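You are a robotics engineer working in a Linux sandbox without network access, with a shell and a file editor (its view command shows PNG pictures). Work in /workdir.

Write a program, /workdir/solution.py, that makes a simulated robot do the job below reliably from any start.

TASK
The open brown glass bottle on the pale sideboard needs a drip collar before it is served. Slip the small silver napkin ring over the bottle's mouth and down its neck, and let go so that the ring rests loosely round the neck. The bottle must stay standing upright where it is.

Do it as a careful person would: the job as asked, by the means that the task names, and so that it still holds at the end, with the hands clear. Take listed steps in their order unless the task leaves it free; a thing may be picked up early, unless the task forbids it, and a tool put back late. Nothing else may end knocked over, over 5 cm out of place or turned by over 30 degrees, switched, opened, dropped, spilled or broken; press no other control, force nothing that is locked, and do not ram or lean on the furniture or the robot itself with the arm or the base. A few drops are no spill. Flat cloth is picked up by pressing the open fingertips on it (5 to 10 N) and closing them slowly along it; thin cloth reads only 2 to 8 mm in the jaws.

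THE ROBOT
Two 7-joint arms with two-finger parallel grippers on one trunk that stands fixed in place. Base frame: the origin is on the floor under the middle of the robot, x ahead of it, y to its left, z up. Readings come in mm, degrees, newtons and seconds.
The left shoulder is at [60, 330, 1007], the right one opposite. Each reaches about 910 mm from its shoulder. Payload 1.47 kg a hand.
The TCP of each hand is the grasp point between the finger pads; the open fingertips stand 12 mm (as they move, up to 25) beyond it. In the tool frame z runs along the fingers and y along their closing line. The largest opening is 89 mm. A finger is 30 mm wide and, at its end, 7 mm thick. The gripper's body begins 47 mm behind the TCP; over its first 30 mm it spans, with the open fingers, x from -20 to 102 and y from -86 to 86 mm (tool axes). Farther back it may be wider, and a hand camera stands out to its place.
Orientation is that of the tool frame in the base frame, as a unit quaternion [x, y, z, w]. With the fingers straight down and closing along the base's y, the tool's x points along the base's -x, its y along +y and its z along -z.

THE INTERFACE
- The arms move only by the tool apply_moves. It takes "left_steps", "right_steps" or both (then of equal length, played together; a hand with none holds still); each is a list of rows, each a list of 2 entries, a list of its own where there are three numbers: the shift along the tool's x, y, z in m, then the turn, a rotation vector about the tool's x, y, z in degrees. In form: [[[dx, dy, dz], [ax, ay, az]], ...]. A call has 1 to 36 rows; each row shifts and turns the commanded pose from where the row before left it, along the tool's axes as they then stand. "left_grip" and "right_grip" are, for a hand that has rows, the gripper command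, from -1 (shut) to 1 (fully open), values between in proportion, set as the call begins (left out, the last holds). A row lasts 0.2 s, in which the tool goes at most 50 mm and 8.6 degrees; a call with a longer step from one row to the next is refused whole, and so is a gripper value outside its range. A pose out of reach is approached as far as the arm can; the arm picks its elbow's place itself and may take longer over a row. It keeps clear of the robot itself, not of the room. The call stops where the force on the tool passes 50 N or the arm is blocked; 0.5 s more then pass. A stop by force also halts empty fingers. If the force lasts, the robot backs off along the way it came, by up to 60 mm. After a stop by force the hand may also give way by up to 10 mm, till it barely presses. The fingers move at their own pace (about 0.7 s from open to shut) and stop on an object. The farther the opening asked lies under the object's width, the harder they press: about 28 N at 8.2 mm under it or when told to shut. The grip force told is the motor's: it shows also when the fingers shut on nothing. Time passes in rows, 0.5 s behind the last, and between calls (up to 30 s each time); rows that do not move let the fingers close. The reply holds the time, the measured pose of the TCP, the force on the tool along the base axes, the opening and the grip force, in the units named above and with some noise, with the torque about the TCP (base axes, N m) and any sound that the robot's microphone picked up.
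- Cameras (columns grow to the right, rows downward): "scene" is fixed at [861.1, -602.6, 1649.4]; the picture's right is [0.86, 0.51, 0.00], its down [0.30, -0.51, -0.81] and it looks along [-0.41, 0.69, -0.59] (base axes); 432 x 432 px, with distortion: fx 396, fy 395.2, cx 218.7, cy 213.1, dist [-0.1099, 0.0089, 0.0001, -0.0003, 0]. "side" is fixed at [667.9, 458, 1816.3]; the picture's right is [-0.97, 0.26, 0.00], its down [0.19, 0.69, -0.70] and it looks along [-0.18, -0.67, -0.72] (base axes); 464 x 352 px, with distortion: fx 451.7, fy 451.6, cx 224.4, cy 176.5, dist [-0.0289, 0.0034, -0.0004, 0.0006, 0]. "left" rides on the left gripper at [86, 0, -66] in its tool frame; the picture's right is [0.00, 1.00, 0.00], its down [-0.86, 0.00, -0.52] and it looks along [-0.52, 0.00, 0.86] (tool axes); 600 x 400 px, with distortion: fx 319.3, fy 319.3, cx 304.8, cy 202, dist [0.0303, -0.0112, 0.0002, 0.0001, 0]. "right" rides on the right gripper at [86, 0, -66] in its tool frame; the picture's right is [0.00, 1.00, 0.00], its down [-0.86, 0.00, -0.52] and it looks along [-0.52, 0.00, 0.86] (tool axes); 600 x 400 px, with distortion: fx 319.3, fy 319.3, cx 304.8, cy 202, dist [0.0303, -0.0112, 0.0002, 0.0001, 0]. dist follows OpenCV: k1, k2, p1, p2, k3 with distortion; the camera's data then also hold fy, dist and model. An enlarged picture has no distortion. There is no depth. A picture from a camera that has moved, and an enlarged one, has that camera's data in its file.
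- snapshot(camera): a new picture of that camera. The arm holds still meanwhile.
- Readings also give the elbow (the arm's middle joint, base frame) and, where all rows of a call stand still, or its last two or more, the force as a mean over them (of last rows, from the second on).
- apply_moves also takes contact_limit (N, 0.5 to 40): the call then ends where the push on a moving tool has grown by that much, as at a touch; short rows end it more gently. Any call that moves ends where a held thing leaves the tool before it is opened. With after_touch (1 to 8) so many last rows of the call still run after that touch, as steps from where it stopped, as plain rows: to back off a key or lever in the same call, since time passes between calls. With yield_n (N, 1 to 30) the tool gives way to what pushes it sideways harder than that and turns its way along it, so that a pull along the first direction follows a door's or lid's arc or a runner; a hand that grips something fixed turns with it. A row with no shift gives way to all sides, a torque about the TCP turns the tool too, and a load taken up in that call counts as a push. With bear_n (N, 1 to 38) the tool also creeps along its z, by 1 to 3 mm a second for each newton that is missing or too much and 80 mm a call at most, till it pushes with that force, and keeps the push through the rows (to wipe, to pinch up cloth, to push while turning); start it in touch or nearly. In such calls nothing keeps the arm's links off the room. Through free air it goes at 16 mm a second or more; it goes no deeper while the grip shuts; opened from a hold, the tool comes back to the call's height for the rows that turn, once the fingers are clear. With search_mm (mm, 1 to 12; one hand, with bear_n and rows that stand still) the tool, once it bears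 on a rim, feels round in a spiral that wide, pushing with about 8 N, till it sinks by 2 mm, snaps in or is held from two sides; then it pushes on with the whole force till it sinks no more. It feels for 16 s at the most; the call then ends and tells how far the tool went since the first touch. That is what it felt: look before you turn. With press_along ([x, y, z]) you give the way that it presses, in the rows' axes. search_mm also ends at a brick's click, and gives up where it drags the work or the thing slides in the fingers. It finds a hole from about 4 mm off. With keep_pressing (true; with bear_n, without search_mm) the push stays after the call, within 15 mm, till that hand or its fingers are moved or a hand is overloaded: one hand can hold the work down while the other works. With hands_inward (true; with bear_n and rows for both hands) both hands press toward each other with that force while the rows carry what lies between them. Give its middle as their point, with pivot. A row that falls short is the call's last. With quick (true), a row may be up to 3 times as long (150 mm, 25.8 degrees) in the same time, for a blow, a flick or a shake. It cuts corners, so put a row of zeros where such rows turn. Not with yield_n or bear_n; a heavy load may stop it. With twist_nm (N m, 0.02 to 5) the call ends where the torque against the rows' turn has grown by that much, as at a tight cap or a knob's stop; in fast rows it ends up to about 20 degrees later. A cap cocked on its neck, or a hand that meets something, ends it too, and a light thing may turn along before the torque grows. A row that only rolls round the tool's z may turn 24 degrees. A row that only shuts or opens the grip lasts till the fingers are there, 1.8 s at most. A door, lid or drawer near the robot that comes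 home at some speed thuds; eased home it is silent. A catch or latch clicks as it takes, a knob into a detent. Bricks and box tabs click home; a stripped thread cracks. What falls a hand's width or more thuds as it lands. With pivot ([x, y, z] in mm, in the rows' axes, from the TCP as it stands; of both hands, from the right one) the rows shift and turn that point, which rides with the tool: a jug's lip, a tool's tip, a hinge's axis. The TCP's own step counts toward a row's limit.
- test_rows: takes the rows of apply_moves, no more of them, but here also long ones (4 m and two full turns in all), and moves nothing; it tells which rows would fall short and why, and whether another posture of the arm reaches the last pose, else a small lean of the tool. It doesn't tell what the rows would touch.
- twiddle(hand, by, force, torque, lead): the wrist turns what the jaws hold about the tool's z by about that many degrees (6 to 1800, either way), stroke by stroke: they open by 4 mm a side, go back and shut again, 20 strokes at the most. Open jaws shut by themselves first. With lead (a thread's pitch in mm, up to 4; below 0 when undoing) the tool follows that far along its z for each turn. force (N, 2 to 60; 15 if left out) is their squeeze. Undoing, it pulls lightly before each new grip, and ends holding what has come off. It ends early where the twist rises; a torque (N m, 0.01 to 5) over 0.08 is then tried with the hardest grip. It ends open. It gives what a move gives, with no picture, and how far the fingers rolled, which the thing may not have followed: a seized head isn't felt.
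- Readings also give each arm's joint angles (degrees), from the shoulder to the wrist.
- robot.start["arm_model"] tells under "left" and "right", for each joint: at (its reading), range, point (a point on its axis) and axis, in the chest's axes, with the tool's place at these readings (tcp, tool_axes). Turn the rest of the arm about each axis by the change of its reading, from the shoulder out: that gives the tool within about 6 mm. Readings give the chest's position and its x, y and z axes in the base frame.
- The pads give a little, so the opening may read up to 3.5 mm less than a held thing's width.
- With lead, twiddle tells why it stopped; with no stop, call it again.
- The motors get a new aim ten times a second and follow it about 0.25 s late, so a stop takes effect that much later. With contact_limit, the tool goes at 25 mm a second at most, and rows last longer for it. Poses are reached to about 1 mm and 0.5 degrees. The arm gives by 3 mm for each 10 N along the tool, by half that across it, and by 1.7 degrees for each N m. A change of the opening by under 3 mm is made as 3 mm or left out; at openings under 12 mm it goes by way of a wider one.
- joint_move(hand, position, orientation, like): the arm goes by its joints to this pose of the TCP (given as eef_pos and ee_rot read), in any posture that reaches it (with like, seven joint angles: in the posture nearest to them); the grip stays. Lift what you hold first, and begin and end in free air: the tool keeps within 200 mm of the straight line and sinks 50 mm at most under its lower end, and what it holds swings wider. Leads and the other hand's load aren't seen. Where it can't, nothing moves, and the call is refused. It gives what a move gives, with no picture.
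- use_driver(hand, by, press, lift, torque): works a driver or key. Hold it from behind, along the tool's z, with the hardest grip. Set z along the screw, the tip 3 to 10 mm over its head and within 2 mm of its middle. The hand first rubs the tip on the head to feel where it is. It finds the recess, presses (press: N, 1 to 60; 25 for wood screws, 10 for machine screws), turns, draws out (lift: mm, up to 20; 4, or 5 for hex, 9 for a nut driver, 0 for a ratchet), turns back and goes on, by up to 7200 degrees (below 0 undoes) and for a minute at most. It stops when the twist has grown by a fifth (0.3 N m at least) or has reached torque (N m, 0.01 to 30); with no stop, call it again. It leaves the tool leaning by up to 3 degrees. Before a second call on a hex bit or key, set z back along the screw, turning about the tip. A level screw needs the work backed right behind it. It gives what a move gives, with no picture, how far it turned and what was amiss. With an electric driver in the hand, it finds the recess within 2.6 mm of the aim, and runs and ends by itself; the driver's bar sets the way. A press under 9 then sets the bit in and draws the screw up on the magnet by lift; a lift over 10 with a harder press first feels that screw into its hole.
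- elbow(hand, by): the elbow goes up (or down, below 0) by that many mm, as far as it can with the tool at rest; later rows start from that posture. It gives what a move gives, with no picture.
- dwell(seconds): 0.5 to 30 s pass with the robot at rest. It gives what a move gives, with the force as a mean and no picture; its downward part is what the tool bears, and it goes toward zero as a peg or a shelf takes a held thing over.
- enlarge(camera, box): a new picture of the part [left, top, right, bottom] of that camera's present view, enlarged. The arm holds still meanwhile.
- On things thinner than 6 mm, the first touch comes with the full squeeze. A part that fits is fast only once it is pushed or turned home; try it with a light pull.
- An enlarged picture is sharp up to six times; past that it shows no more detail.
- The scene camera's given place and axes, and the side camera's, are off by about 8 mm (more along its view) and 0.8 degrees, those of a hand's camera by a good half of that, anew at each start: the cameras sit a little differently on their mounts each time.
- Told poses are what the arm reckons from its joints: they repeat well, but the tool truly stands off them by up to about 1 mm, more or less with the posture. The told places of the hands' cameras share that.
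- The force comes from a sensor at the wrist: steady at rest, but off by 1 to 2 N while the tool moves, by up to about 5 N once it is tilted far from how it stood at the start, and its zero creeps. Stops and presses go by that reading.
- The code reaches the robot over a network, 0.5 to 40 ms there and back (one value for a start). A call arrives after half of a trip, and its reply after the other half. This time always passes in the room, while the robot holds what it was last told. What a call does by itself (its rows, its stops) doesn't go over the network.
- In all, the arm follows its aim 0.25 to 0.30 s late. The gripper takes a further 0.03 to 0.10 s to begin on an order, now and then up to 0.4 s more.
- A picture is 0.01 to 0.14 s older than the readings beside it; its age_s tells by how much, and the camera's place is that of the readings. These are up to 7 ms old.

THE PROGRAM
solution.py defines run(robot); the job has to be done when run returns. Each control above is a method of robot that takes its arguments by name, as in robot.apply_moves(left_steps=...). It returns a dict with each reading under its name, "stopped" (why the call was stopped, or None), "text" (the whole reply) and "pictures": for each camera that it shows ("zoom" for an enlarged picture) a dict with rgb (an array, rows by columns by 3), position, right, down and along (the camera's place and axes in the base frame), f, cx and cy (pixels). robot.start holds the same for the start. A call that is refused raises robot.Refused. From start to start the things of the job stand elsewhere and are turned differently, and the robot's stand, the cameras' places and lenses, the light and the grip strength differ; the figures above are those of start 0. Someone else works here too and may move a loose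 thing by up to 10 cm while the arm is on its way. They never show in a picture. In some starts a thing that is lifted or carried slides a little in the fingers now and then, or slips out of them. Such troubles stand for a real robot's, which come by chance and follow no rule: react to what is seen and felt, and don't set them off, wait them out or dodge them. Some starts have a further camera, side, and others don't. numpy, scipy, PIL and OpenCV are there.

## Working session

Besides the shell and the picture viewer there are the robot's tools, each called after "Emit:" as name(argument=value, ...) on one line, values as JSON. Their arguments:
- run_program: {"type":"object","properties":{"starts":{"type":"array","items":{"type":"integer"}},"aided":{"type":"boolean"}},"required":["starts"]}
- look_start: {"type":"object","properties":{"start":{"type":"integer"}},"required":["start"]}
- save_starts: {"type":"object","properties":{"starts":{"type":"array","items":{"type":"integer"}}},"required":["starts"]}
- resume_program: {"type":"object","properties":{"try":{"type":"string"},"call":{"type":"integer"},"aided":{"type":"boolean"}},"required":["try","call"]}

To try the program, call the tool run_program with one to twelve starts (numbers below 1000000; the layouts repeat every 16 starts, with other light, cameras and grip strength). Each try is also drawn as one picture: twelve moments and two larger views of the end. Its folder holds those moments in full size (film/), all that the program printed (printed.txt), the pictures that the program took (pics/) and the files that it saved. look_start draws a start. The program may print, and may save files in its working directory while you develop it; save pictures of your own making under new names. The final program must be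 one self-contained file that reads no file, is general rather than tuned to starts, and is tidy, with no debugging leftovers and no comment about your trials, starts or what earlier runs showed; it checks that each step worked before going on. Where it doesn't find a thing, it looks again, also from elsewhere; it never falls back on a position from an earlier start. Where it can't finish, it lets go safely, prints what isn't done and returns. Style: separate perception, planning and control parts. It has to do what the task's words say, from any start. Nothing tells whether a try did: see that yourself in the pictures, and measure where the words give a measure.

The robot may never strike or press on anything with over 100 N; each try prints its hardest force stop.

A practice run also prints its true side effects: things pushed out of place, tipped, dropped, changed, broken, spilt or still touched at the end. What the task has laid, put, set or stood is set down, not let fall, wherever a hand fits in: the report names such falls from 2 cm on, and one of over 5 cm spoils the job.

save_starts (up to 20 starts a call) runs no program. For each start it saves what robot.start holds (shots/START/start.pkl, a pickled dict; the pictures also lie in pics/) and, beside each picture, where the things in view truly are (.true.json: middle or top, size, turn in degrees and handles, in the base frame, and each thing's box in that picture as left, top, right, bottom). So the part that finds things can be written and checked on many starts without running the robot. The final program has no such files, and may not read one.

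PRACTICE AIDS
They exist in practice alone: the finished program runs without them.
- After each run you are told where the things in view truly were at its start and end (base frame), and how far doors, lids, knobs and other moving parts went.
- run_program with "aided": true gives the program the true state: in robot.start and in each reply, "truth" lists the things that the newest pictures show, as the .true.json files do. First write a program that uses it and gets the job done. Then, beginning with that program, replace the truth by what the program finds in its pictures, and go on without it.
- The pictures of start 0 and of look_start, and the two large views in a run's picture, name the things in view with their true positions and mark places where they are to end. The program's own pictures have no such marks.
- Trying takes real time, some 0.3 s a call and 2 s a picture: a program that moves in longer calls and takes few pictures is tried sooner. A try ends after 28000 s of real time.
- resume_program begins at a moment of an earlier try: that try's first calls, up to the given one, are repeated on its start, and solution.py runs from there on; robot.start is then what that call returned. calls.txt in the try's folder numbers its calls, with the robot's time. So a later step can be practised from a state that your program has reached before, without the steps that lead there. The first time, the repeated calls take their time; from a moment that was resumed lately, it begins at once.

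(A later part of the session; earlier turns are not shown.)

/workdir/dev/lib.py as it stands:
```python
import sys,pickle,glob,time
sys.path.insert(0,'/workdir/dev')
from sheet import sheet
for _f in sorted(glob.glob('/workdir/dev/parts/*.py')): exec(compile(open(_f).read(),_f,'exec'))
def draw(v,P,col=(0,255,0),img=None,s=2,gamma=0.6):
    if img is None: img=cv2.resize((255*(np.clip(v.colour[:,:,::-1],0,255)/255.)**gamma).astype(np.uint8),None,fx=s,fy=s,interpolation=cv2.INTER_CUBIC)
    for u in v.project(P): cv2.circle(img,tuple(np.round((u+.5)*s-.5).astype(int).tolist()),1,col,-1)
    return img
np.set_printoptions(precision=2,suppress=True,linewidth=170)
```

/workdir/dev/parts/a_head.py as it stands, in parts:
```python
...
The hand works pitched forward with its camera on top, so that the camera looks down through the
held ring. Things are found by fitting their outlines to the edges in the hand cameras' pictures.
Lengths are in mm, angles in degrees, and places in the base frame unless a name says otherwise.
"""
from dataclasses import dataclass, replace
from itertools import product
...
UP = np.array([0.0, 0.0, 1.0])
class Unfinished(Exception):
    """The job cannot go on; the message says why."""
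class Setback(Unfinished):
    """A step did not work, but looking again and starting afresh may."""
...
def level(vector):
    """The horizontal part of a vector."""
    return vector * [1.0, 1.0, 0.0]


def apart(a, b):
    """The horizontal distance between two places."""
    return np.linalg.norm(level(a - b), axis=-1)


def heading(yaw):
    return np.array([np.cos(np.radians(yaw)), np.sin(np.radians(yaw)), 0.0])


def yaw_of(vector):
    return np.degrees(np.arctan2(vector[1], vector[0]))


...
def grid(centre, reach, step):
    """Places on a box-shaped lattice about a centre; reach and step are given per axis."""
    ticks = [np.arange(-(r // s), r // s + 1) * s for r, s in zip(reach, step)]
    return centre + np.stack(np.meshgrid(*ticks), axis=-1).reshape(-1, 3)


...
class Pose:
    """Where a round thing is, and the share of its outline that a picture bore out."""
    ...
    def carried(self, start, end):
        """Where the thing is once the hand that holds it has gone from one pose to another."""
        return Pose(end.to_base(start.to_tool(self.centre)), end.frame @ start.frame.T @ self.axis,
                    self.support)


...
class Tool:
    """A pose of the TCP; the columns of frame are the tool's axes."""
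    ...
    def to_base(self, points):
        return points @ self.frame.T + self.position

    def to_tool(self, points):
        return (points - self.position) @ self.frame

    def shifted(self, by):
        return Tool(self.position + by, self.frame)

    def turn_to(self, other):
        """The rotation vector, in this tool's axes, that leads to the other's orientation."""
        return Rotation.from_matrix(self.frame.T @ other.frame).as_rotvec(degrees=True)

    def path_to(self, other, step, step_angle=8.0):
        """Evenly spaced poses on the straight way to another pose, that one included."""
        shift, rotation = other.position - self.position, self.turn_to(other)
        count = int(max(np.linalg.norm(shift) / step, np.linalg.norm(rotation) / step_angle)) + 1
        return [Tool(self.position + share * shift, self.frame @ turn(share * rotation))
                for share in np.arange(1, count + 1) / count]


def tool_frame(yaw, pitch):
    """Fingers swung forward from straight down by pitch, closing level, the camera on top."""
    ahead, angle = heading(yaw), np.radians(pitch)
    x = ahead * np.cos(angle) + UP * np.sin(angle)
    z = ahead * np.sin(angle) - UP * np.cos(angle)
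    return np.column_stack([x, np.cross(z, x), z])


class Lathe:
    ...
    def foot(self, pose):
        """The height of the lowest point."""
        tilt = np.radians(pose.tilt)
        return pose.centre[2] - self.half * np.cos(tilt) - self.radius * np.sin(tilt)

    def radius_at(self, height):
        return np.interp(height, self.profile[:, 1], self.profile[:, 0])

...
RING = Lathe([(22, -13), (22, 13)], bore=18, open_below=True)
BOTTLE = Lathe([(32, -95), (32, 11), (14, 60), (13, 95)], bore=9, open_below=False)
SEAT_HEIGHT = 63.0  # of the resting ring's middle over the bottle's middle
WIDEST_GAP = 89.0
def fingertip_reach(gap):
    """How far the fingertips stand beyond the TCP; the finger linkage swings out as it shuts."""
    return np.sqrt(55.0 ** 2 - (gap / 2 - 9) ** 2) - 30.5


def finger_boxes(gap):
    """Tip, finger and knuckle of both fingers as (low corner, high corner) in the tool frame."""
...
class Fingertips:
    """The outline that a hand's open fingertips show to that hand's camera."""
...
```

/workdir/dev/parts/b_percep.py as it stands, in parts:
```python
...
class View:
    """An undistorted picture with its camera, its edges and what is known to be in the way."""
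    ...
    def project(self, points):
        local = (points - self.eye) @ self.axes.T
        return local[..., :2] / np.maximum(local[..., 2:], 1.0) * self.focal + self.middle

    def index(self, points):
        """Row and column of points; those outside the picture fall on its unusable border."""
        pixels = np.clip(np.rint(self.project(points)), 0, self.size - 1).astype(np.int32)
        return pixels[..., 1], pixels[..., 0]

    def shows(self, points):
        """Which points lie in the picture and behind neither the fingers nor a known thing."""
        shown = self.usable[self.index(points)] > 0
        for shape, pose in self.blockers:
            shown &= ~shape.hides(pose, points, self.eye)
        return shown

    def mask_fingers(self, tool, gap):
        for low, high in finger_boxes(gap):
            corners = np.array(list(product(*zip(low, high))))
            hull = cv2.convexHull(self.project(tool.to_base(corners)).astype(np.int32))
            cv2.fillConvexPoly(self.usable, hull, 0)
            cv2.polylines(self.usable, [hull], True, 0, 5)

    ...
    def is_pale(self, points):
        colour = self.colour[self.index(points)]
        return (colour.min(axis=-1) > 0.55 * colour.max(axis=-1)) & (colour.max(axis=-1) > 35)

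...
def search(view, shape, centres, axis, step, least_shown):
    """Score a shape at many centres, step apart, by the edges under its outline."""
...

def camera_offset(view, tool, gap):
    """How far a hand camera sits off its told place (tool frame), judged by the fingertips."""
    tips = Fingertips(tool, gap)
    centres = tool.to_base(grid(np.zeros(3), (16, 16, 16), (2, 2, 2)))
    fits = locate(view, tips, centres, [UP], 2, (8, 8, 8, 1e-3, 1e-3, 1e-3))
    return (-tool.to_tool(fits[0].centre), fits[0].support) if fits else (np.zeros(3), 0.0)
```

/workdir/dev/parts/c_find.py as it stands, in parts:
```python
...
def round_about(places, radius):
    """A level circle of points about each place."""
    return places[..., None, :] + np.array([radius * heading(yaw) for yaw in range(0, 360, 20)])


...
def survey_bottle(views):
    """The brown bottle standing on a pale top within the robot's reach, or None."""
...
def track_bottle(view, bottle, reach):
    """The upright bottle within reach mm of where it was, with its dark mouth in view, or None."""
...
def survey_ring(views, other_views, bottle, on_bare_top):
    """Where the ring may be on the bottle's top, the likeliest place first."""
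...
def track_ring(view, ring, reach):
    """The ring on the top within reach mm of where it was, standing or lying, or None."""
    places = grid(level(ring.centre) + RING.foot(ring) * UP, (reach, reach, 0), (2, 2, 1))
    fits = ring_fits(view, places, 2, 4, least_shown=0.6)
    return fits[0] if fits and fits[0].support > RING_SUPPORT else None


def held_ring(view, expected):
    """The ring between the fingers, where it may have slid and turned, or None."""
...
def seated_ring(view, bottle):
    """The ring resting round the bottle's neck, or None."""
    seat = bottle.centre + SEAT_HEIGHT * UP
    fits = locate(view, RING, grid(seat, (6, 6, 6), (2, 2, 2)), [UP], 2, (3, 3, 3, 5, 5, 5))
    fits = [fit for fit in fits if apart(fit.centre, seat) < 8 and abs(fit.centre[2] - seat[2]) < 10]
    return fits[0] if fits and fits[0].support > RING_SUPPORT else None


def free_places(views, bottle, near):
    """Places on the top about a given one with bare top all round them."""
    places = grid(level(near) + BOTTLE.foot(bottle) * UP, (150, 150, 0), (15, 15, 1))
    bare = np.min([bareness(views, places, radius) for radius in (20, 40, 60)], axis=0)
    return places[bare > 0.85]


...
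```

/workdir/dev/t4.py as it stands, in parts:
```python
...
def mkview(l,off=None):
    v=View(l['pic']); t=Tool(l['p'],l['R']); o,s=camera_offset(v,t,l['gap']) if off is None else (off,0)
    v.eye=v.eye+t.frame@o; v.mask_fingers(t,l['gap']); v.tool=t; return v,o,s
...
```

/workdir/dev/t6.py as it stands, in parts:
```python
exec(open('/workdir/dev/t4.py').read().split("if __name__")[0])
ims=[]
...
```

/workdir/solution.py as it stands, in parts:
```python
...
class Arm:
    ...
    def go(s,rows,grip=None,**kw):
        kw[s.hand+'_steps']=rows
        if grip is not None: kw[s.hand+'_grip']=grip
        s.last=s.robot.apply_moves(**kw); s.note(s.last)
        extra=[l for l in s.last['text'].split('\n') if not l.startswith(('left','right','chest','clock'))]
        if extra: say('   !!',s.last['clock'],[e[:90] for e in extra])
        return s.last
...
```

View /tmp/s.png

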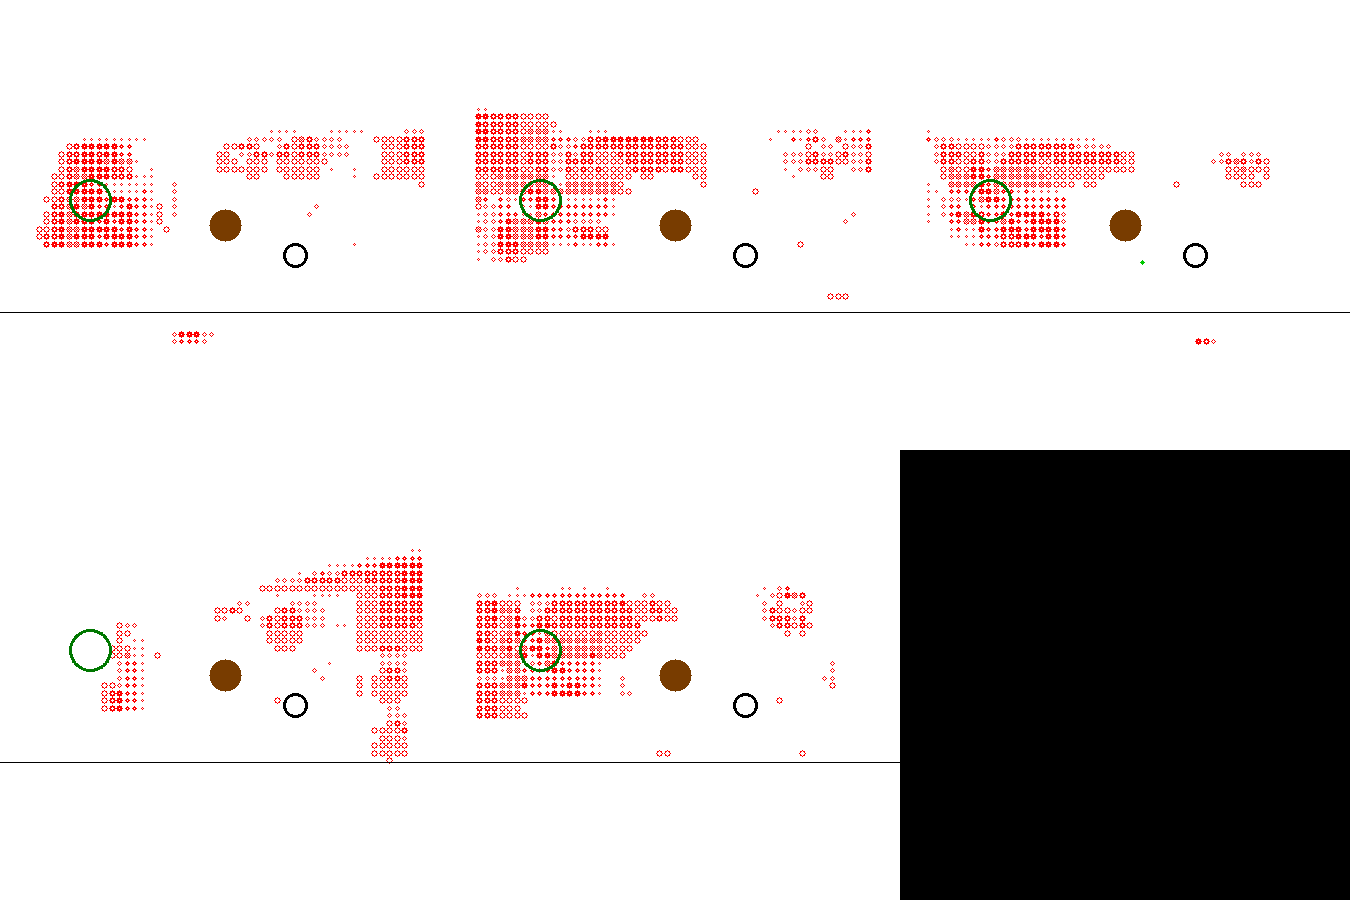

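```bash
cd /workdir; python3 - <<'E'
p='/workdir/dev/parts/c_find.py'; s=open(p).read()
a=s.index("def free_places(")
s=s[:a]+'''def free_places(views, near):
    """Places about a given one of the top that have pale top all round them in every view."""
    places = grid(near, (105, 105, 0), (15, 15, 1))
    points = np.concatenate([round_about(places, radius) for radius in (35, 55)], axis=1)
    taken = np.any([(view.usable[view.index(points)] > 0) & ~view.is_pale(points) for view in views],
                   axis=0)
    return places[taken.mean(axis=1) < 0.1]
'''
open(p,'w').write(s)
E
cat > dev/parts/d_plan.py <<'E'


# --------------------------------------------------------------------------------------------------
# Planning
# --------------------------------------------------------------------------------------------------

SIDES = {"left": 1.0, "right": -1.0}
PITCH = 60.0  # fingers straight down don't reach so high a top; this leaves the wrist clear of it
CRUISE = 2 * BOTTLE.half + 58  # the TCP's height over the top at which a held ring clears the mouth
STAGES = (CRUISE - 28, 100.0, 50.0, 0.0)  # heights over the grasp at which the hand looks again

# Where the left hand looks over the top from (x, y, z, yaw, pitch); the right hand's are mirrored.
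LOOKOUTS = [(420, 270, 1320, -30, 72), (500, 200, 1340, -15, 55), (470, 330, 1340, 0, 65),
            (360, 200, 1300, -10, 80)]


def shoulder(side):
    return np.array([60.0, 330.0 * SIDES[side], 1007.0])


def lookout(side, number):
    x, y, z, yaw, pitch = LOOKOUTS[number]
    return Tool(np.array([x, y * SIDES[side], z]), tool_frame(yaw * SIDES[side], pitch))


def raised(tool, height):
    """The pose straight above, where it is lower than that."""
    return tool.shifted(UP * max(height - tool.position[2], 0.0))


def fingertip_corners(tool, gap):
    return tool.to_base(np.array([[x, 0.0, fingertip_reach(gap)] for x in (-15, 15)]))


def clearance(tools, gap, bottle):
    """The least distance between the bottle and the fingers, camera and wrist at these poses."""
    boxes = finger_boxes(gap) + [((20, -45, -95), (105, 45, -47)), ((-50, -60, -300), (50, 60, -77))]
    low, high = (np.array(corners)[:, None] for corners in zip(*boxes))
    heights = np.linspace(-BOTTLE.half, BOTTLE.half - 8, 24)
    balls = np.array([tool.to_tool(bottle.centre + heights[:, None] * UP) for tool in tools])[:, None]
    return (np.linalg.norm(balls - np.clip(balls, low, high), axis=-1) - BOTTLE.radius_at(heights)).min()


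@dataclass(frozen=True)
class Grasp:
    """A way to take the ring across its diameter from the top that it is on."""
    side: str
    yaw: float
    opening: float

    def pose(self, ring, height):
        """The TCP on its steep way down, this high over the grasp."""
        tool = Tool(level(ring.centre) - heading(self.yaw) * (2 + height / 3),
                    tool_frame(self.yaw, PITCH))
        drop = -fingertip_corners(tool, 2 * RING.radius)[:, 2].min()
        return tool.shifted(UP * (RING.foot(ring) + 3.5 + drop + height))

    def clearance(self, ring, bottle):
        way = [self.pose(ring, height) for height in np.linspace(0, STAGES[0], 12)]
        return min(clearance(way, self.opening, bottle), clearance(way[:1], 2 * RING.radius, bottle))

    def askew(self, ring):
        """How far a lying ring's axis is turned from the fingers' heading."""
        return 0.0 if ring.tilt < 45 else abs((yaw_of(ring.axis) - self.yaw + 90) % 180 - 90)


def grasp_options(ring, bottle):
    """The grasps that keep the hand off the bottle, the roomiest and least stretched first."""
    options = []
    for side, swing, opening in product(SIDES, range(-70, 71, 10), (WIDEST_GAP, 62.0)):
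        grasp = Grasp(side, yaw_of(ring.centre - shoulder(side)) + swing, opening)
        if grasp.askew(ring) > 16 or abs(grasp.yaw) > 95:
            continue
        room = grasp.clearance(ring, bottle)
        stretch = max(apart(thing.centre, shoulder(side)) for thing in (ring, bottle))
        if room > 5:
            options.append((stretch / 10 + abs(swing) / 2 + grasp.askew(ring) + 2 * max(35 - room, 0)
                            + (WIDEST_GAP - opening) / 4, grasp))
    return [grasp for _, grasp in sorted(options, key=lambda option: option[0])]


def holding_at(tool, ring, frame, centre):
    """The pose, in that orientation, at which the ring now held by the tool has that middle."""
    return Tool(centre - frame @ tool.to_tool(ring.centre), frame)


def over_mouth(side, tool, ring, bottle, height, short=0.0):
    """The pose that holds the ring level, its middle this high over the mouth; None if it can't."""
    yaw = yaw_of(bottle.centre - shoulder(side))
    frames = [tool_frame(yaw, pitch) for pitch in np.arange(45, 85, 0.5)]
    frame = max(frames, key=lambda frame: abs(frame[2] @ tool.frame.T @ ring.axis))
    goal = holding_at(tool, ring, frame,
                      bottle.centre + (BOTTLE.half + height) * UP - short * heading(yaw))
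    return goal if ring.carried(tool, goal).tilt < 7 else None


def put_down_options(side, tool, ring, places, bottle):
    """Poses that rest the held ring on a free place, so little tilted that it ends standing."""
    options = []
    for place, pitch in product(places, range(5, 66, 5)):
        frame = tool_frame(yaw_of(place - shoulder(side)), pitch)
        goal = holding_at(tool, ring, frame, place)
        there = ring.carried(tool, goal)
        lowest = min(RING.foot(there), fingertip_corners(goal, 2 * RING.radius)[:, 2].min())
        goal = goal.shifted(UP * (place[2] - lowest))
        if there.tilt < 48 and clearance([goal], WIDEST_GAP, bottle) > 25:
            options.append((there.tilt + apart(place, shoulder(side)) / 8
                            + max(150 - apart(place, bottle.centre), 0) / 2, goal))
    return [goal for _, goal in sorted(options, key=lambda option: option[0])]
E
cat > dev/parts/e_ctrl.py <<'E'


# --------------------------------------------------------------------------------------------------
# Control
# --------------------------------------------------------------------------------------------------

STILL = [[0.0, 0.0, 0.0], [0.0, 0.0, 0.0]]
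SQUEEZE = 32.0  # an opening that grips the ring fully, yet cannot close on the bottle's neck


class Arm:
    """One arm with its gripper and its camera."""

    def __init__(self, robot, side):
        self.robot, self.side = robot, side
        self._note(robot.start)
        view = View(robot.start["pictures"][side])
        self._mount = view.axes @ (self.tool.position - view.eye), view.axes @ self.tool.frame
        self._camera_offset, self._offset_support = np.zeros(3), 0.0

    def _note(self, reply):
        self.tool = Tool(np.array(reply[f"{self.side}_eef_pos"], float),
                         Rotation.from_quat(reply[f"{self.side}_ee_rot"]).as_matrix())
        self.gap = reply[f"{self.side}_finger_gap"]
        self._grip_force = reply[f"{self.side}_grip_force"]

    @property
    def holds(self):
        return self._grip_force > 5 and SQUEEZE + 2 < self.gap < 55

    def _rows(self, path):
        return [[(before.to_tool(after.position) / 1000).tolist(), before.turn_to(after).tolist()]
                for before, after in zip([self.tool] + path, path)]

    def _play(self, rows, **options):
        reply = self.robot.apply_moves(**{f"{self.side}_steps": rows}, **options)
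        self._note(reply)
        return reply["stopped"]

    def reaches(self, goals):
        reply = self.robot.test_rows(**{f"{self.side}_steps": self._rows(goals)})
        return "every row is in reach" in reply["text"]

    def move(self, *goals, step=40.0, touch=None):
        """Go through the poses in straight lines; with touch (N), tell whether a touch ended it."""
        held = self.holds
        options = {"contact_limit": touch} if touch else {}
        path = [pose for start, goal in zip((self.tool,) + goals, goals)
                for pose in start.path_to(goal, step, 7.5)]
        for first in range(0, len(path), 35):
            stopped = self._play(self._rows(path[first:first + 35]) + [STILL], **options)
            if held and not self.holds:
                raise Setback("the ring slipped out of the fingers")
            if stopped and touch:
                return True
            if stopped:
                raise Setback(f"the {self.side} arm was stopped: {stopped}")
        if np.linalg.norm(self.tool.position - goals[-1].position) > 6:
            raise Setback(f"the {self.side} arm fell short of its aim")
        return False

    def set_gap(self, gap):
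        self._play([STILL], **{f"{self.side}_grip": 2 * gap / WIDEST_GAP - 1})

    def turn_camera_up(self):
        """Roll the hand most of a half turn, the way round that the wrist's range allows."""
        self._play([[STILL[0], [0.0, 0.0, -20.0 * SIDES[self.side]]]] * 8)

    def _view(self, picture):
        view = View(picture)
        view.tool = Tool(view.eye + self._mount[0] @ view.axes, view.axes.T @ self._mount[1])
        return view

    def _corrected(self, view):
        view.eye = view.eye + view.tool.frame @ self._camera_offset
        view.mask_fingers(view.tool, self.gap)
        return view

    def look(self):
        """A new view; while the fingers are wide open it also tells where the camera truly sits."""
        view = self._view(self.robot.snapshot(camera=self.side)["pictures"][self.side])
        if self.gap > WIDEST_GAP - 2:
            offset, support = camera_offset(view, self.gap)
            if support > self._offset_support:
                self._camera_offset, self._offset_support = offset, support
        return self._corrected(view)

    def zoom(self, view, place, radius):
        """An enlarged view of the surroundings of a place that the present view shows."""
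        half = radius * view.focal[0] / np.linalg.norm(place - view.eye)
        middle = np.clip(view.project(place), half, view.size - half)
        box = [int(edge) for edge in (*(middle - half), *(middle + half))]
        return self._corrected(self._view(self.robot.enlarge(camera=self.side, box=box)["pictures"]["zoom"]))
E
cat > dev/parts/f_job.py <<'E'


# --------------------------------------------------------------------------------------------------
# The job
# --------------------------------------------------------------------------------------------------

ATTEMPTS = 20


class Job:
    """Looks, takes the ring, slips it on and checks; after a setback it looks again and goes on."""

    def __init__(self, robot):
        self.robot = robot
        self.arms = {side: Arm(robot, side) for side in SIDES}
        self.bottle = None
        self.home = None  # the place of the top where the ring was first seen
        self.free = []  # places where it can be put down

    @property
    def holder(self):
        return next((arm for arm in self.arms.values() if arm.holds), None)

    @property
    def cruise_height(self):
        return BOTTLE.foot(self.bottle) + CRUISE

    def do(self):
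        self.deploy()
        for _ in range(ATTEMPTS):
            try:
                if self.attempt():
                    return
            except Setback as setback:
                print(f"Starting afresh: {setback}.")
            self.withdraw()
        raise Unfinished("too many setbacks")

    def attempt(self):
        """One go from whatever state things are in; tells whether the ring rests round the neck."""
        if self.holder:
            self.find_bottle(0)
            self.put_down(self.holder)
            return False
        ring = self.find_ring()
        if ring.centre[2] > self.bottle.centre[2]:
            return self.confirm(self.nearest_arm(self.bottle))
        arm = self.pick_up(ring)
        if over_mouth(arm.side, arm.tool, self.held, self.bottle, 0) is None:
            self.put_down(arm)
            return False
        self.slip_on(arm)
        return self.confirm(arm)

    def nearest_arm(self, thing):
        return self.arms[min(SIDES, key=lambda side: apart(thing.centre, shoulder(side)))]

    def deploy(self):
        """Spread the hands and turn their cameras to the top side."""
        for side, arm in self.arms.items():
            arm.move(Tool(np.array([330.0, 270.0 * SIDES[side], 1340.0]), arm.tool.frame))
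        for arm in self.arms.values():
            arm.turn_camera_up()

    def withdraw(self):
        """Take the hands straight up, over everything; an empty hand opens first."""
        for arm in self.arms.values():
            if not arm.holds and arm.gap < 58:
                arm.set_gap(62.0)
            if self.bottle and arm.tool.position[2] < self.cruise_height - 2:
                with suppress(Setback):
                    arm.move(raised(arm.tool, self.cruise_height), step=25)

    def find_bottle(self, first_lookout):
        """Find the bottle from one lookout after another; gives the arms' views that showed it."""
        for number in range(first_lookout, len(LOOKOUTS)):
            views = {}
            for side, arm in self.arms.items():
                if not arm.holds:
                    arm.move(lookout(side, number))
                    arm.set_gap(WIDEST_GAP)
            views = {arm: arm.look() for arm in self.arms.values()}
            bottle = survey_bottle(list(views.values()))
            if bottle:
                self.bottle = bottle
                return views
        raise Unfinished("no upright brown bottle is to be seen")

    def find_ring(self):
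        """The ring, on the top or round the bottle's neck; an enlarged picture has to bear it out."""
        for number in range(len(LOOKOUTS)):
            views = self.find_bottle(number)
            fixed = View(self.robot.snapshot(camera="scene")["pictures"]["scene"])
            for view in (*views.values(), fixed):
                view.blockers = [(BOTTLE, self.bottle)]
            for on_bare_top in (True, False):
                for guess in survey_ring(list(views.values()), [fixed], self.bottle, on_bare_top)[:4]:
                    ring = self.zoom_on_ring(views, guess)
                    if ring:
                        place = level(ring.centre) + RING.foot(ring) * UP
                        self.home = place if self.home is None else self.home
                        self.free = [self.home, *free_places([*views.values(), fixed], self.home)]
                        return ring
                if self.zoom_on_neck(views):
                    return Pose(self.bottle.centre + SEAT_HEIGHT * UP, UP)
        raise Unfinished("the ring is not to be seen on the sideboard")

    def zoom_on_ring(self, views, guess):
        for arm, view in sorted(views.items(), key=lambda item: apart(item[1].eye, guess.centre)):
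            if view.shows(guess.centre[None])[0]:
                close = arm.zoom(view, guess.centre, 70)
                close.blockers = view.blockers
                ring = track_ring(close, guess, 18)
                if ring:
                    return ring
        return None

    def zoom_on_neck(self, views):
        arm = self.nearest_arm(self.bottle)
        close = arm.zoom(views[arm], self.bottle.centre + 30 * UP, 110)
        bottle = track_bottle(close, self.bottle, 20)
        return bottle and seated_ring(close, bottle)

    def pick_up(self, ring):
        """Come down on the ring in stages, looking again at each, then grip and lift it."""
        grasp = self.choose_grasp(ring)
        arm = self.arms[grasp.side]
        for height in STAGES:
            arm.move(grasp.pose(ring, height), step=40 if height == STAGES[0] else 20)
            view = arm.look()
            view.blockers = [(BOTTLE, self.bottle)]
            seen = track_ring(view, ring, 20 if height > STAGES[2] else 8)
            if seen is None:
                raise Setback("the ring is no longer where it was")
            ring = seen
            if height == STAGES[1] and grasp.opening < WIDEST_GAP:
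                arm.set_gap(grasp.opening)
        arm.set_gap(SQUEEZE)
        if not arm.holds:
            raise Setback("the fingers closed on nothing")
        start = arm.tool
        arm.move(start.shifted(40 * UP), step=20)
        self.held = ring.carried(start, arm.tool)
        self.look_at_held(arm)
        return arm

    def choose_grasp(self, ring):
        for grasp in grasp_options(ring, self.bottle):
            arm = self.arms[grasp.side]
            if arm.reaches([grasp.pose(ring, height) for height in (STAGES[0], 0, STAGES[0])]):
                return grasp
        raise Unfinished("no hand can get at the ring where it is")

    def look_at_held(self, arm):
        view = arm.look()
        held = held_ring(view, self.held)
        if held is None:
            raise Setback("the ring is not to be seen between the fingers")
        self.held = held
        view.blockers = [(RING, held)]
        return view

    def carry(self, arm, *goals, **options):
        start = arm.tool
        try:
            return arm.move(*goals, **options)
        finally:
            self.held = self.held.carried(start, arm.tool)

    def carry_over_mouth(self, arm, height, short=0.0):
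        goal = over_mouth(arm.side, arm.tool, self.held, self.bottle, height, short)
        if goal is None:
            raise Setback("the ring has turned too far in the fingers")
        self.carry(arm, goal, step=25)

    def slip_on(self, arm):
        """Sight the mouth from the side, then through the ring; lower the ring and let go."""
        self.carry(arm, raised(arm.tool, self.cruise_height), step=25)
        self.carry_over_mouth(arm, 45, short=80)
        for reach in (110, 6, 6, 6, 6):
            view = self.look_at_held(arm)
            bottle = track_bottle(view, self.bottle, reach)
            if bottle is None:
                raise Setback("the bottle is no longer where it was")
            self.bottle = bottle
            if apart(self.held.centre, bottle.centre) < 1.2 and self.held.tilt < 7:
                break
            self.carry_over_mouth(arm, 28)
        else:
            raise Setback("the ring would not come to rest over the mouth")
        seat = self.bottle.centre[2] + SEAT_HEIGHT
        self.carry(arm, arm.tool.shifted((seat + 1.5 - self.held.centre[2]) * UP), step=5, touch=3)
        if self.held.centre[2] > seat + 10:
            raise Setback("the ring caught on the neck")
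        arm.set_gap(WIDEST_GAP)

    def confirm(self, arm):
        """Back off, and see that the ring rests round the neck of the upright bottle."""
        yaw = yaw_of(self.bottle.centre - shoulder(arm.side))
        goal = Tool(self.bottle.centre + 110 * UP - 110 * heading(yaw), tool_frame(yaw, PITCH))
        arm.move(raised(arm.tool, goal.position[2]), goal, step=15)
        view = arm.look()
        bottle = track_bottle(view, self.bottle, 20)
        if bottle:
            view.blockers = [(BOTTLE, bottle)]
        if not (bottle and seated_ring(view, bottle)):
            raise Setback("the ring is not seen resting round the neck")
        arm.move(lookout(arm.side, 0))
        return True

    def put_down(self, arm):
        """Stand the held ring on a free place; one taken lying is tilted till it drops onto its end."""
        for goal in put_down_options(arm.side, arm.tool, self.held, self.free, self.bottle)[:60]:
            above = goal.shifted(25 * UP)
            for height in (above.position[2] + 20, self.cruise_height):
                across = raised(Tool(above.position, tool_frame(yaw_of(goal.frame[:, 0]), PITCH)), height)
                way = [raised(arm.tool, height), across, Tool(above.position + 20 * UP, across.frame), above]
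                path = [pose for a, b in zip(way, way[1:]) for pose in a.path_to(b, 15)]
                if clearance(path, arm.gap, self.bottle) > 25:
                    break
            else:
                continue
            if arm.reaches(way + [goal]):
                self.carry(arm, *way, step=25)
                self.carry(arm, goal.shifted(-3 * UP), step=5, touch=3)
                arm.set_gap(WIDEST_GAP)
                arm.move(goal.shifted(45 * UP), way[2], step=20)
                return
        raise Unfinished("there is no place to put the ring down")


def run(robot):
    job = Job(robot)
    try:
        job.do()
    except (Unfinished, robot.Refused) as trouble:
        print(f"Not done: the ring is not round the bottle's neck ({trouble}).")
    else:
        print("Done: the ring rests round the neck of the upright bottle.")
E
python3 - <<'E'
p='/workdir/dev/parts/b_percep.py'; s=open(p).read()
s=s.replace('''def camera_offset(view, tool, gap):''','''def camera_offset(view, gap):''').replace('''    tips = Fingertips(tool, gap)
''','''    tool = view.tool
    tips = Fingertips(tool, gap)
''')
open(p,'w').write(s)
p='/workdir/dev/parts/a_head.py'; s=open(p).read()
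s=s.replace("from dataclasses","from contextlib import suppress\nfrom dataclasses")
open(p,'w').write(s)
p='/workdir/dev/t4.py'; s=open(p).read()
s=s.replace("o,s=camera_offset(v,t,l['gap'])","v.tool=t; o,s=camera_offset(v,l['gap'])")
open(p,'w').write(s)
E
cat > dev/recorder.py <<'E'


# ---- development recorder (not part of the final program)
import pickle as _pickle, traceback as _tb, builtins as _bi
_LOG, _OUT, _T, _CLK = [], [], {}, [0]
def _say(*a): _OUT.append(f'{_CLK[0]:6.1f} ' + ' '.join(str(x) for x in a))
def print(*a): _say('PRINT', *a)
np.set_printoptions(precision=1, suppress=True, linewidth=200)
class _Spy:
    def __init__(s, robot):
        s._r = robot; s.start = robot.start; s.Refused = robot.Refused; s.n = 0; s.see(robot.start)
    def see(s, r):
        for t in r.get('truth', []): _T[t['name']] = t
        _CLK[0] = r.get('clock', _CLK[0])
    def __getattr__(s, name):
        def call(**kw):
            r = getattr(s._r, name)(**kw); s.see(r); s.n += 1
            if name == 'test_rows': _say('  test', r['text'][:110].replace('\n', ' '))
            if r.get('stopped'): _say('  STOP call', s.n, r['stopped'][:100])
            for c, p in (r.get('pictures') or {}).items(): _LOG.append(dict(n=s.n, cam=c, pic=p, truth=dict(_T)))
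            if name == 'apply_moves':
                h = 'left' if 'left_steps' in kw else 'right'
                _say('  move', s.n, h[0], np.round(r[h + '_eef_pos']).astype(int), 'gap', r[h + '_finger_gap'], r[h + '_grip_force'], 'F', r[h + '_wrist_force'])
            return r
        return call
def _err(f, name):
    if f is None: return 'None'
    t = _T.get(name)
    e = f' err {f.centre - t["centre"]} truetilt {t["tilt"]}' if t else ''
    return f'{f.centre} tilt {f.tilt:.0f} sup {f.support:.2f}{e}'
def _wrap(fn, name):
    g = globals()[fn]
    def w(*a, **k):
        r = g(*a, **k)
        if isinstance(r, list): _say(fn, *[_err(f, name) + ' |' for f in r[:3]])
        else: _say(fn, f'pic{len(_LOG) - 1}', _err(r, name))
        if isinstance(a[0], View) and _LOG: _LOG[-1].update(eye=a[0].eye, tool=a[0].tool and (a[0].tool.position, a[0].tool.frame), usable=np.packbits(a[0].usable)); _LOG[-1].setdefault('fits', []).append((fn, r and (r.centre, r.axis, r.support)))
        return r
    globals()[fn] = w
for _f in ('survey_bottle', 'track_bottle'): _wrap(_f, 'uncapped cider bottle')
for _f in ('survey_ring', 'track_ring', 'held_ring', 'seated_ring'): _wrap(_f, 'napkin ring')
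def _trace(cls, m):
    g = getattr(cls, m)
    def w(*a, **k):
        _say('>>', m); r = g(*a, **k)
        if m.startswith('choose'): _say('   ', r)
        return r
    setattr(cls, m, w)
for _m in ('attempt', 'choose_grasp', 'slip_on', 'confirm', 'put_down', 'withdraw', 'nudge'):
    if hasattr(Job, _m): _trace(Job, _m)
_run = run
def run(robot):
    try:
        spy = _Spy(robot)
        if 'prepare' in globals(): prepare(spy)
        _run(spy)
    except Exception: _say(_tb.format_exc()); _bi.print('EXC')
    finally:
        _pickle.dump(_LOG, open('log.pkl', 'wb')); open('out.txt', 'w').write('\n'.join(_OUT) + '\n')
        _bi.print(' '.join(l.split('PRINT')[1].replace('Starting afresh:', '')[:34] for l in _OUT if 'PRINT' in l)[-300:])
E
cat > dev/build.sh <<'E'
#!/bin/bash
cd /workdir
if [ "$1" = final ]; then cat dev/parts/*.py > solution.py; else cat dev/parts/*.py dev/recorder.py $1 > solution.py; fi
python3 -m py_compile solution.py && wc -l solution.py
E
chmod +x dev/build.sh; dev/build.sh
```

```text
1008 solution.py
```

Emit:
run_program(starts=[0,5], aided=true)

```text
start 0: the program ran to its end; ended at 51 s after 36 calls; force stops 0; side effects: none; picture: runs/007_start0/film.png
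truly, at the start (base frame, mm): napkin ring middle [710.0, -160.0, 1033.0], turned -90.0 degrees; uncapped cider bottle middle [770.0, -20.0, 1115.0], turned -90.0 degrees
truly, at the end (base frame, mm): napkin ring middle [770.0, -20.0, 1178.0], turned -86.0 degrees; uncapped cider bottle middle [770.0, -20.0, 1115.0], turned -90.0 degrees
truly, parts that move: white sideboard candle drawer slides from 0 (shut) to 296 (open) mm: 0 at the start, 0 to 0 on the way, 0 at the end; white sideboard napkin drawer slides from 0 (shut) to 296 (open) mm: 0 at the start, 0 to 0 on the way, 0 at the end
 Done: the ring rests round the ne

start 5: the program ran to its end; ended at 52 s after 36 calls; force stops 0; side effects: none; picture: runs/007_start5/film.png
truly, at the start (base frame, mm): napkin ring middle [710.0, -60.0, 1033.0], turned -90.0 degrees; uncapped cider bottle middle [770.0, 80.0, 1115.0], turned -90.0 degrees
truly, at the end (base frame, mm): napkin ring middle [771.0, 80.0, 1179.0], turned -81.0 degrees; uncapped cider bottle middle [770.0, 80.0, 1115.0], turned -90.0 degrees
truly, parts that move: white sideboard candle drawer slides from 0 (shut) to 296 (open) mm: 0 at the start, 0 to 0 on the way, 0 at the end; white sideboard napkin drawer slides from 0 (shut) to 296 (open) mm: 0 at the start, 0 to 0 on the way, 0 at the end
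 Done: the ring rests round the ne
```

```bash
cd /workdir; wc -l dev/parts/*; cut -c1-190 runs/007_start0/out.txt; echo; grep -v move runs/007_start5/out.txt | cut -c1-190
```

```text
  220 dev/parts/a_head.py
  172 dev/parts/b_percep.py
  115 dev/parts/c_find.py
  109 dev/parts/d_plan.py
   93 dev/parts/e_ctrl.py
  239 dev/parts/f_job.py
  948 total
   1.9   move 1 l [ 329  270 1340] gap 88.7 0.2 F [0.0, 0.1, 0.2]
   3.2   move 2 r [ 330 -270 1340] gap 88.7 0.0 F [0.1, 0.0, -0.1]
   5.3   move 3 l [ 330  270 1340] gap 88.7 0.0 F [-0.1, 0.2, 0.0]
   7.6   move 4 r [ 331 -270 1340] gap 88.7 0.1 F [0.2, 0.4, -0.5]
   7.6 >> attempt
  10.3   move 5 l [ 420  269 1321] gap 88.7 0.0 F [5.4, 2.5, 2.1]
  11.1   move 6 l [ 420  269 1321] gap 88.7 0.0 F [5.4, 2.6, 2.2]
  13.8   move 7 r [ 420 -270 1320] gap 88.7 0.0 F [-0.2, 0.3, 0.2]
  14.6   move 8 r [ 420 -270 1320] gap 88.7 0.1 F [0.0, 0.4, 0.4]
  14.6 survey_bottle pic1 [ 775.6  -17.  1111.7] tilt 0 sup 0.67 err [ 5.6  3.  -3.3] truetilt 0
  14.6 survey_ring [ 712.  -157.8 1030.1] tilt 0 sup 0.65 err [ 2.   2.2 -2.9] truetilt 0 | [ 583.2  399.  1037.1] tilt 90 sup 0.65 err [-126.8  559.     4.1] truetilt 0 | [ 554.4 -398.3 103
  14.6 track_ring pic3 [ 709.3 -156.  1032.4] tilt 0 sup 0.83 err [-0.7  4.  -0.6] truetilt 0
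  14.6 >> choose_grasp
  14.6   test every row is in reach
  14.6     Grasp(side='right', yaw=np.float64(14.998886495610472), opening=89.0)
  25.6   move 14 r [ 637 -176 1268] gap 88.7 0.0 F [-0.1, 0.0, 0.1]
  25.6 track_ring pic4 [ 710.2 -157.6 1031.3] tilt 0 sup 0.65 err [ 0.2  2.4 -1.7] truetilt 0
  28.0   move 16 r [ 675 -167 1146] gap 88.7 0.0 F [-0.4, 0.2, 0.0]
  28.0 track_ring pic5 [ 709.6 -158.7 1033. ] tilt 0 sup 0.72 err [-0.4  1.3 -0. ] truetilt 0
  29.7   move 18 r [ 692 -164 1098] gap 88.7 0.2 F [-0.2, 0.5, 0.1]
  29.7 track_ring pic6 [ 709.8 -160.1 1032.7] tilt 0 sup 0.80 err [-0.2 -0.1 -0.3] truetilt 0
  31.2   move 20 r [ 708 -161 1048] gap 88.7 0.1 F [0.0, 0.2, 0.4]
  31.2 track_ring pic7 [ 709.3 -159.9 1032.7] tilt 0 sup 0.88 err [-0.7  0.1 -0.3] truetilt 0
  32.5   move 22 r [ 708 -160 1048] gap 41.9 24.4 F [-0.2, 0.1, 0.2]
  33.9   move 23 r [ 708 -161 1088] gap 41.9 24.1 F [-0.2, 0.1, -0.3]
  33.9 held_ring pic8 [ 709.1 -158.8 1073.1] tilt 0 sup 0.63 err [-0.9  0.2  0.1] truetilt 0
  33.9 >> slip_on
  36.4   move 25 r [ 708 -161 1265] gap 41.9 24.3 F [-0.1, 0.2, -0.4]
  38.1   move 26 r [ 701  -51 1266] gap 41.9 24.5 F [0.3, 0.2, -0.2]
  38.1 held_ring pic9 [ 702.   -48.9 1251.1] tilt 1 sup 0.78 err [-1.   0.1  0.1] truetilt 0
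  38.1 track_bottle pic9 [ 770.1  -17.7 1112.4] tilt 0 sup 0.55 err [ 0.1  2.3 -2.6] truetilt 0
  39.9   move 28 r [ 769  -20 1251] gap 41.9 24.1 F [0.0, 0.4, -0.2]
  39.9 held_ring pic10 [ 770.4  -18.  1235.1] tilt 0 sup 0.90 err [-0.6 -0.   0.1] truetilt 0
  39.9 track_bottle pic10 [ 769.   -19.7 1117.6] tilt 0 sup 0.72 err [-1.   0.3  2.6] truetilt 0
  41.1   move 30 r [ 768  -22 1256] gap 41.9 24.1 F [-0.2, 0.5, 0.0]
  41.1 held_ring pic11 [ 769.1  -20.2 1240.7] tilt 0 sup 0.91 err [-0.9  0.8 -0.3] truetilt 1
  41.1 track_bottle pic11 [ 769.1  -19.6 1118.2] tilt 0 sup 0.71 err [-0.9  0.4  3.2] truetilt 0
  44.4   move 32 r [ 769  -22 1198] gap 41.9 24.3 F [-0.2, 0.4, 0.0]
  45.5   move 33 r [ 769  -22 1198] gap 88.7 0.1 F [-0.3, 0.6, 0.2]
  45.5 >> confirm
  48.3   move 34 r [ 668  -64 1228] gap 88.7 0.0 F [0.0, 0.4, 0.2]
  48.3 track_bottle pic12 [ 767.9  -19.4 1115.9] tilt 0 sup 0.50 err [-2.1  0.6  0.9] truetilt 0
  48.3 seated_ring pic12 [ 769.5  -19.  1177.5] tilt 1 sup 0.82 err [-0.5  1.  -0.5] truetilt 0
  51.0   move 36 r [ 421 -270 1320] gap 88.7 0.1 F [-0.5, 0.4, -0.2]
  51.0 PRINT Done: the ring rests round the neck of the upright bottle.

   7.5 >> attempt
  14.5 survey_bottle pic1 [ 776.9   81.7 1109.8] tilt 0 sup 0.73 err [ 6.9  1.7 -5.2] truetilt 0
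  14.5 survey_ring [ 713.6  -61.1 1028.7] tilt 0 sup 0.66 err [ 3.6 -1.1 -4.3] truetilt 0 | [ 834.3  -11.5 1036.9] tilt 90 sup 0.47 err [124.3  48.5   3.9] truetilt 0 | [ 808.4    4.  1038. 
  14.5 track_ring pic3 [ 709.3  -59.4 1029.2] tilt 0 sup 0.81 err [-0.7  0.6 -3.8] truetilt 0
  14.5 >> choose_grasp
  14.5   test every row is in reach
  14.5     Grasp(side='left', yaw=np.float64(-30.949699243325977), opening=89.0)
  26.1 track_ring pic4 [ 712.5  -60.2 1026. ] tilt 0 sup 0.58 err [ 2.5 -0.2 -7. ] truetilt 0
  28.4 track_ring pic5 [ 710.8  -59.  1030.6] tilt 0 sup 0.70 err [ 0.8  1.  -2.4] truetilt 0
  30.1 track_ring pic6 [ 710.1  -59.1 1031.8] tilt 0 sup 0.73 err [ 0.1  0.9 -1.2] truetilt 0
  31.6 track_ring pic7 [ 709.5  -59.1 1032.3] tilt 0 sup 0.75 err [-0.5  0.9 -0.7] truetilt 0
  34.3 held_ring pic8 [ 710.   -57.9 1072.8] tilt 1 sup 0.79 err [-1.   1.1 -1.2] truetilt 0
  34.3 >> slip_on
  39.0 held_ring pic9 [ 701.1  108.2 1249.8] tilt 0 sup 0.78 err [-0.9  1.2 -0.2] truetilt 1
  39.0 track_bottle pic9 [ 771.9   80.1 1111. ] tilt 0 sup 0.60 err [ 1.9  0.1 -4. ] truetilt 0
  40.8 held_ring pic10 [ 771.7   79.9 1233.1] tilt 0 sup 0.84 err [-0.3  0.9 -0.9] truetilt 1
  40.8 track_bottle pic10 [ 769.7   81.2 1115.7] tilt 0 sup 0.71 err [-0.3  1.2  0.7] truetilt 0
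  41.9 held_ring pic11 [ 769.2   81.2 1238.5] tilt 0 sup 0.85 err [-0.8  1.2 -0.5] truetilt 1
  41.9 track_bottle pic11 [ 769.4   80.9 1116.2] tilt 0 sup 0.70 err [-0.6  0.9  1.2] truetilt 0
  46.4 >> confirm
  49.4 track_bottle pic12 [ 770.1   81.  1114.4] tilt 0 sup 0.54 err [ 0.1  1.  -0.6] truetilt 0
  49.4 seated_ring pic12 [ 771.6   80.7 1176.8] tilt 4 sup 0.73 err [ 0.6  0.7 -2.2] truetilt 3
  51.9 PRINT Done: the ring rests round the neck of the upright bottle.
```

View /workdir/runs/007_start5/film.png

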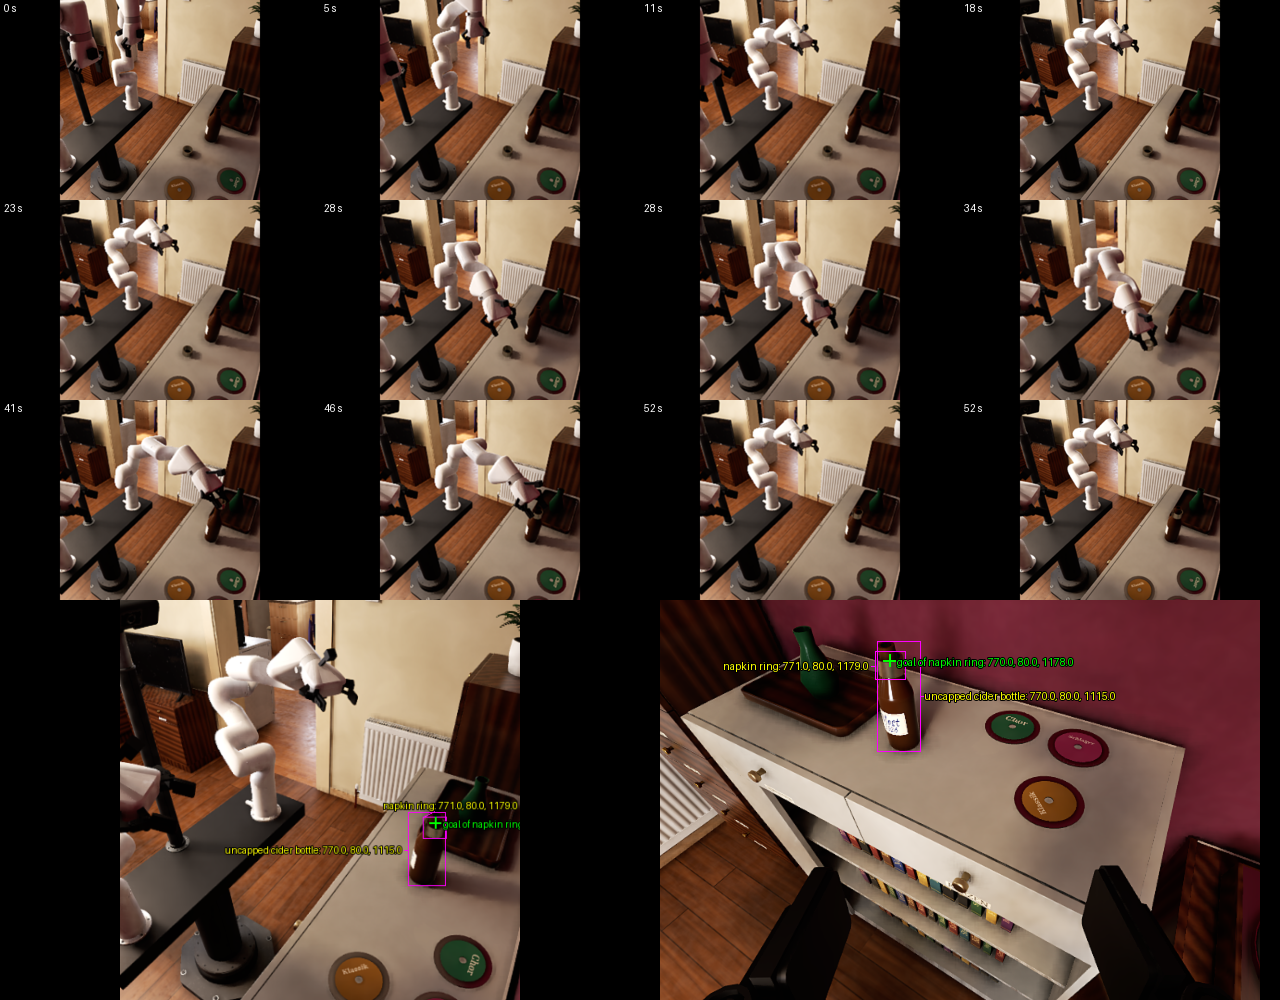

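```bash
cd /workdir; cat > dev/stats.py <<'E'
import sys,glob,re,numpy as np,collections
S=collections.defaultdict(list)
for d in sorted(sum((glob.glob(f'/workdir/runs/{p}_start*') for p in sys.argv[1:]),[])):
    try: L=open(d+'/out.txt').read().split('\n')
    except OSError: continue
    k=collections.Counter(); z=0
    for l in L:
        m=re.search(r'move \d+ \w \[\s*(-?\d+)\s+(-?\d+)\s+(\d+)',l)
        if m: z=int(m[3])
        m=re.match(r'\s*[\d.]+ (\w+) (?:pic\d+ )?\[(.*?)\] tilt (\d+) sup ([\d.]+)(?: err \[(.*?)\])?',l)
        if m:
            key=m[1]+('_lying' if int(m[3])>60 else '')
            if m[1] in('track_ring','held_ring','track_bottle'): key+='@%d'%min((1048,1090,1146,1228,1250,1266,1320),key=lambda h:abs(h-z))
            e=np.array(m[5].split(),float) if m[5] else np.full(3,np.nan)
            S[key].append((float(m[4]),np.hypot(*e[:2]),e[2],d[14:]))
        elif ' None' in l and 'pic' in l: S[l.split()[1]+' None'].append((0,0,0,d[14:]))
for k,v in sorted(S.items()):
    if k.endswith('None'): print(k,[x[3] for x in v]); continue
    a=np.array([x[:3] for x in v]); print(f'{k:26s} n{len(v):3d} sup min {a[:,0].min():.2f} med {np.median(a[:,0]):.2f}  xy med {np.nanmedian(a[:,1]):.1f} max {np.nanmax(a[:,1]):.1f}  z {np.nanmin(a[:,2]):.1f}..{np.nanmax(a[:,2]):.1f}  worst {v[a[:,0].argmin()][3]} {v[np.nan_to_num(a[:,1]).argmax()][3]}')
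E
```

```text
(no output)
```

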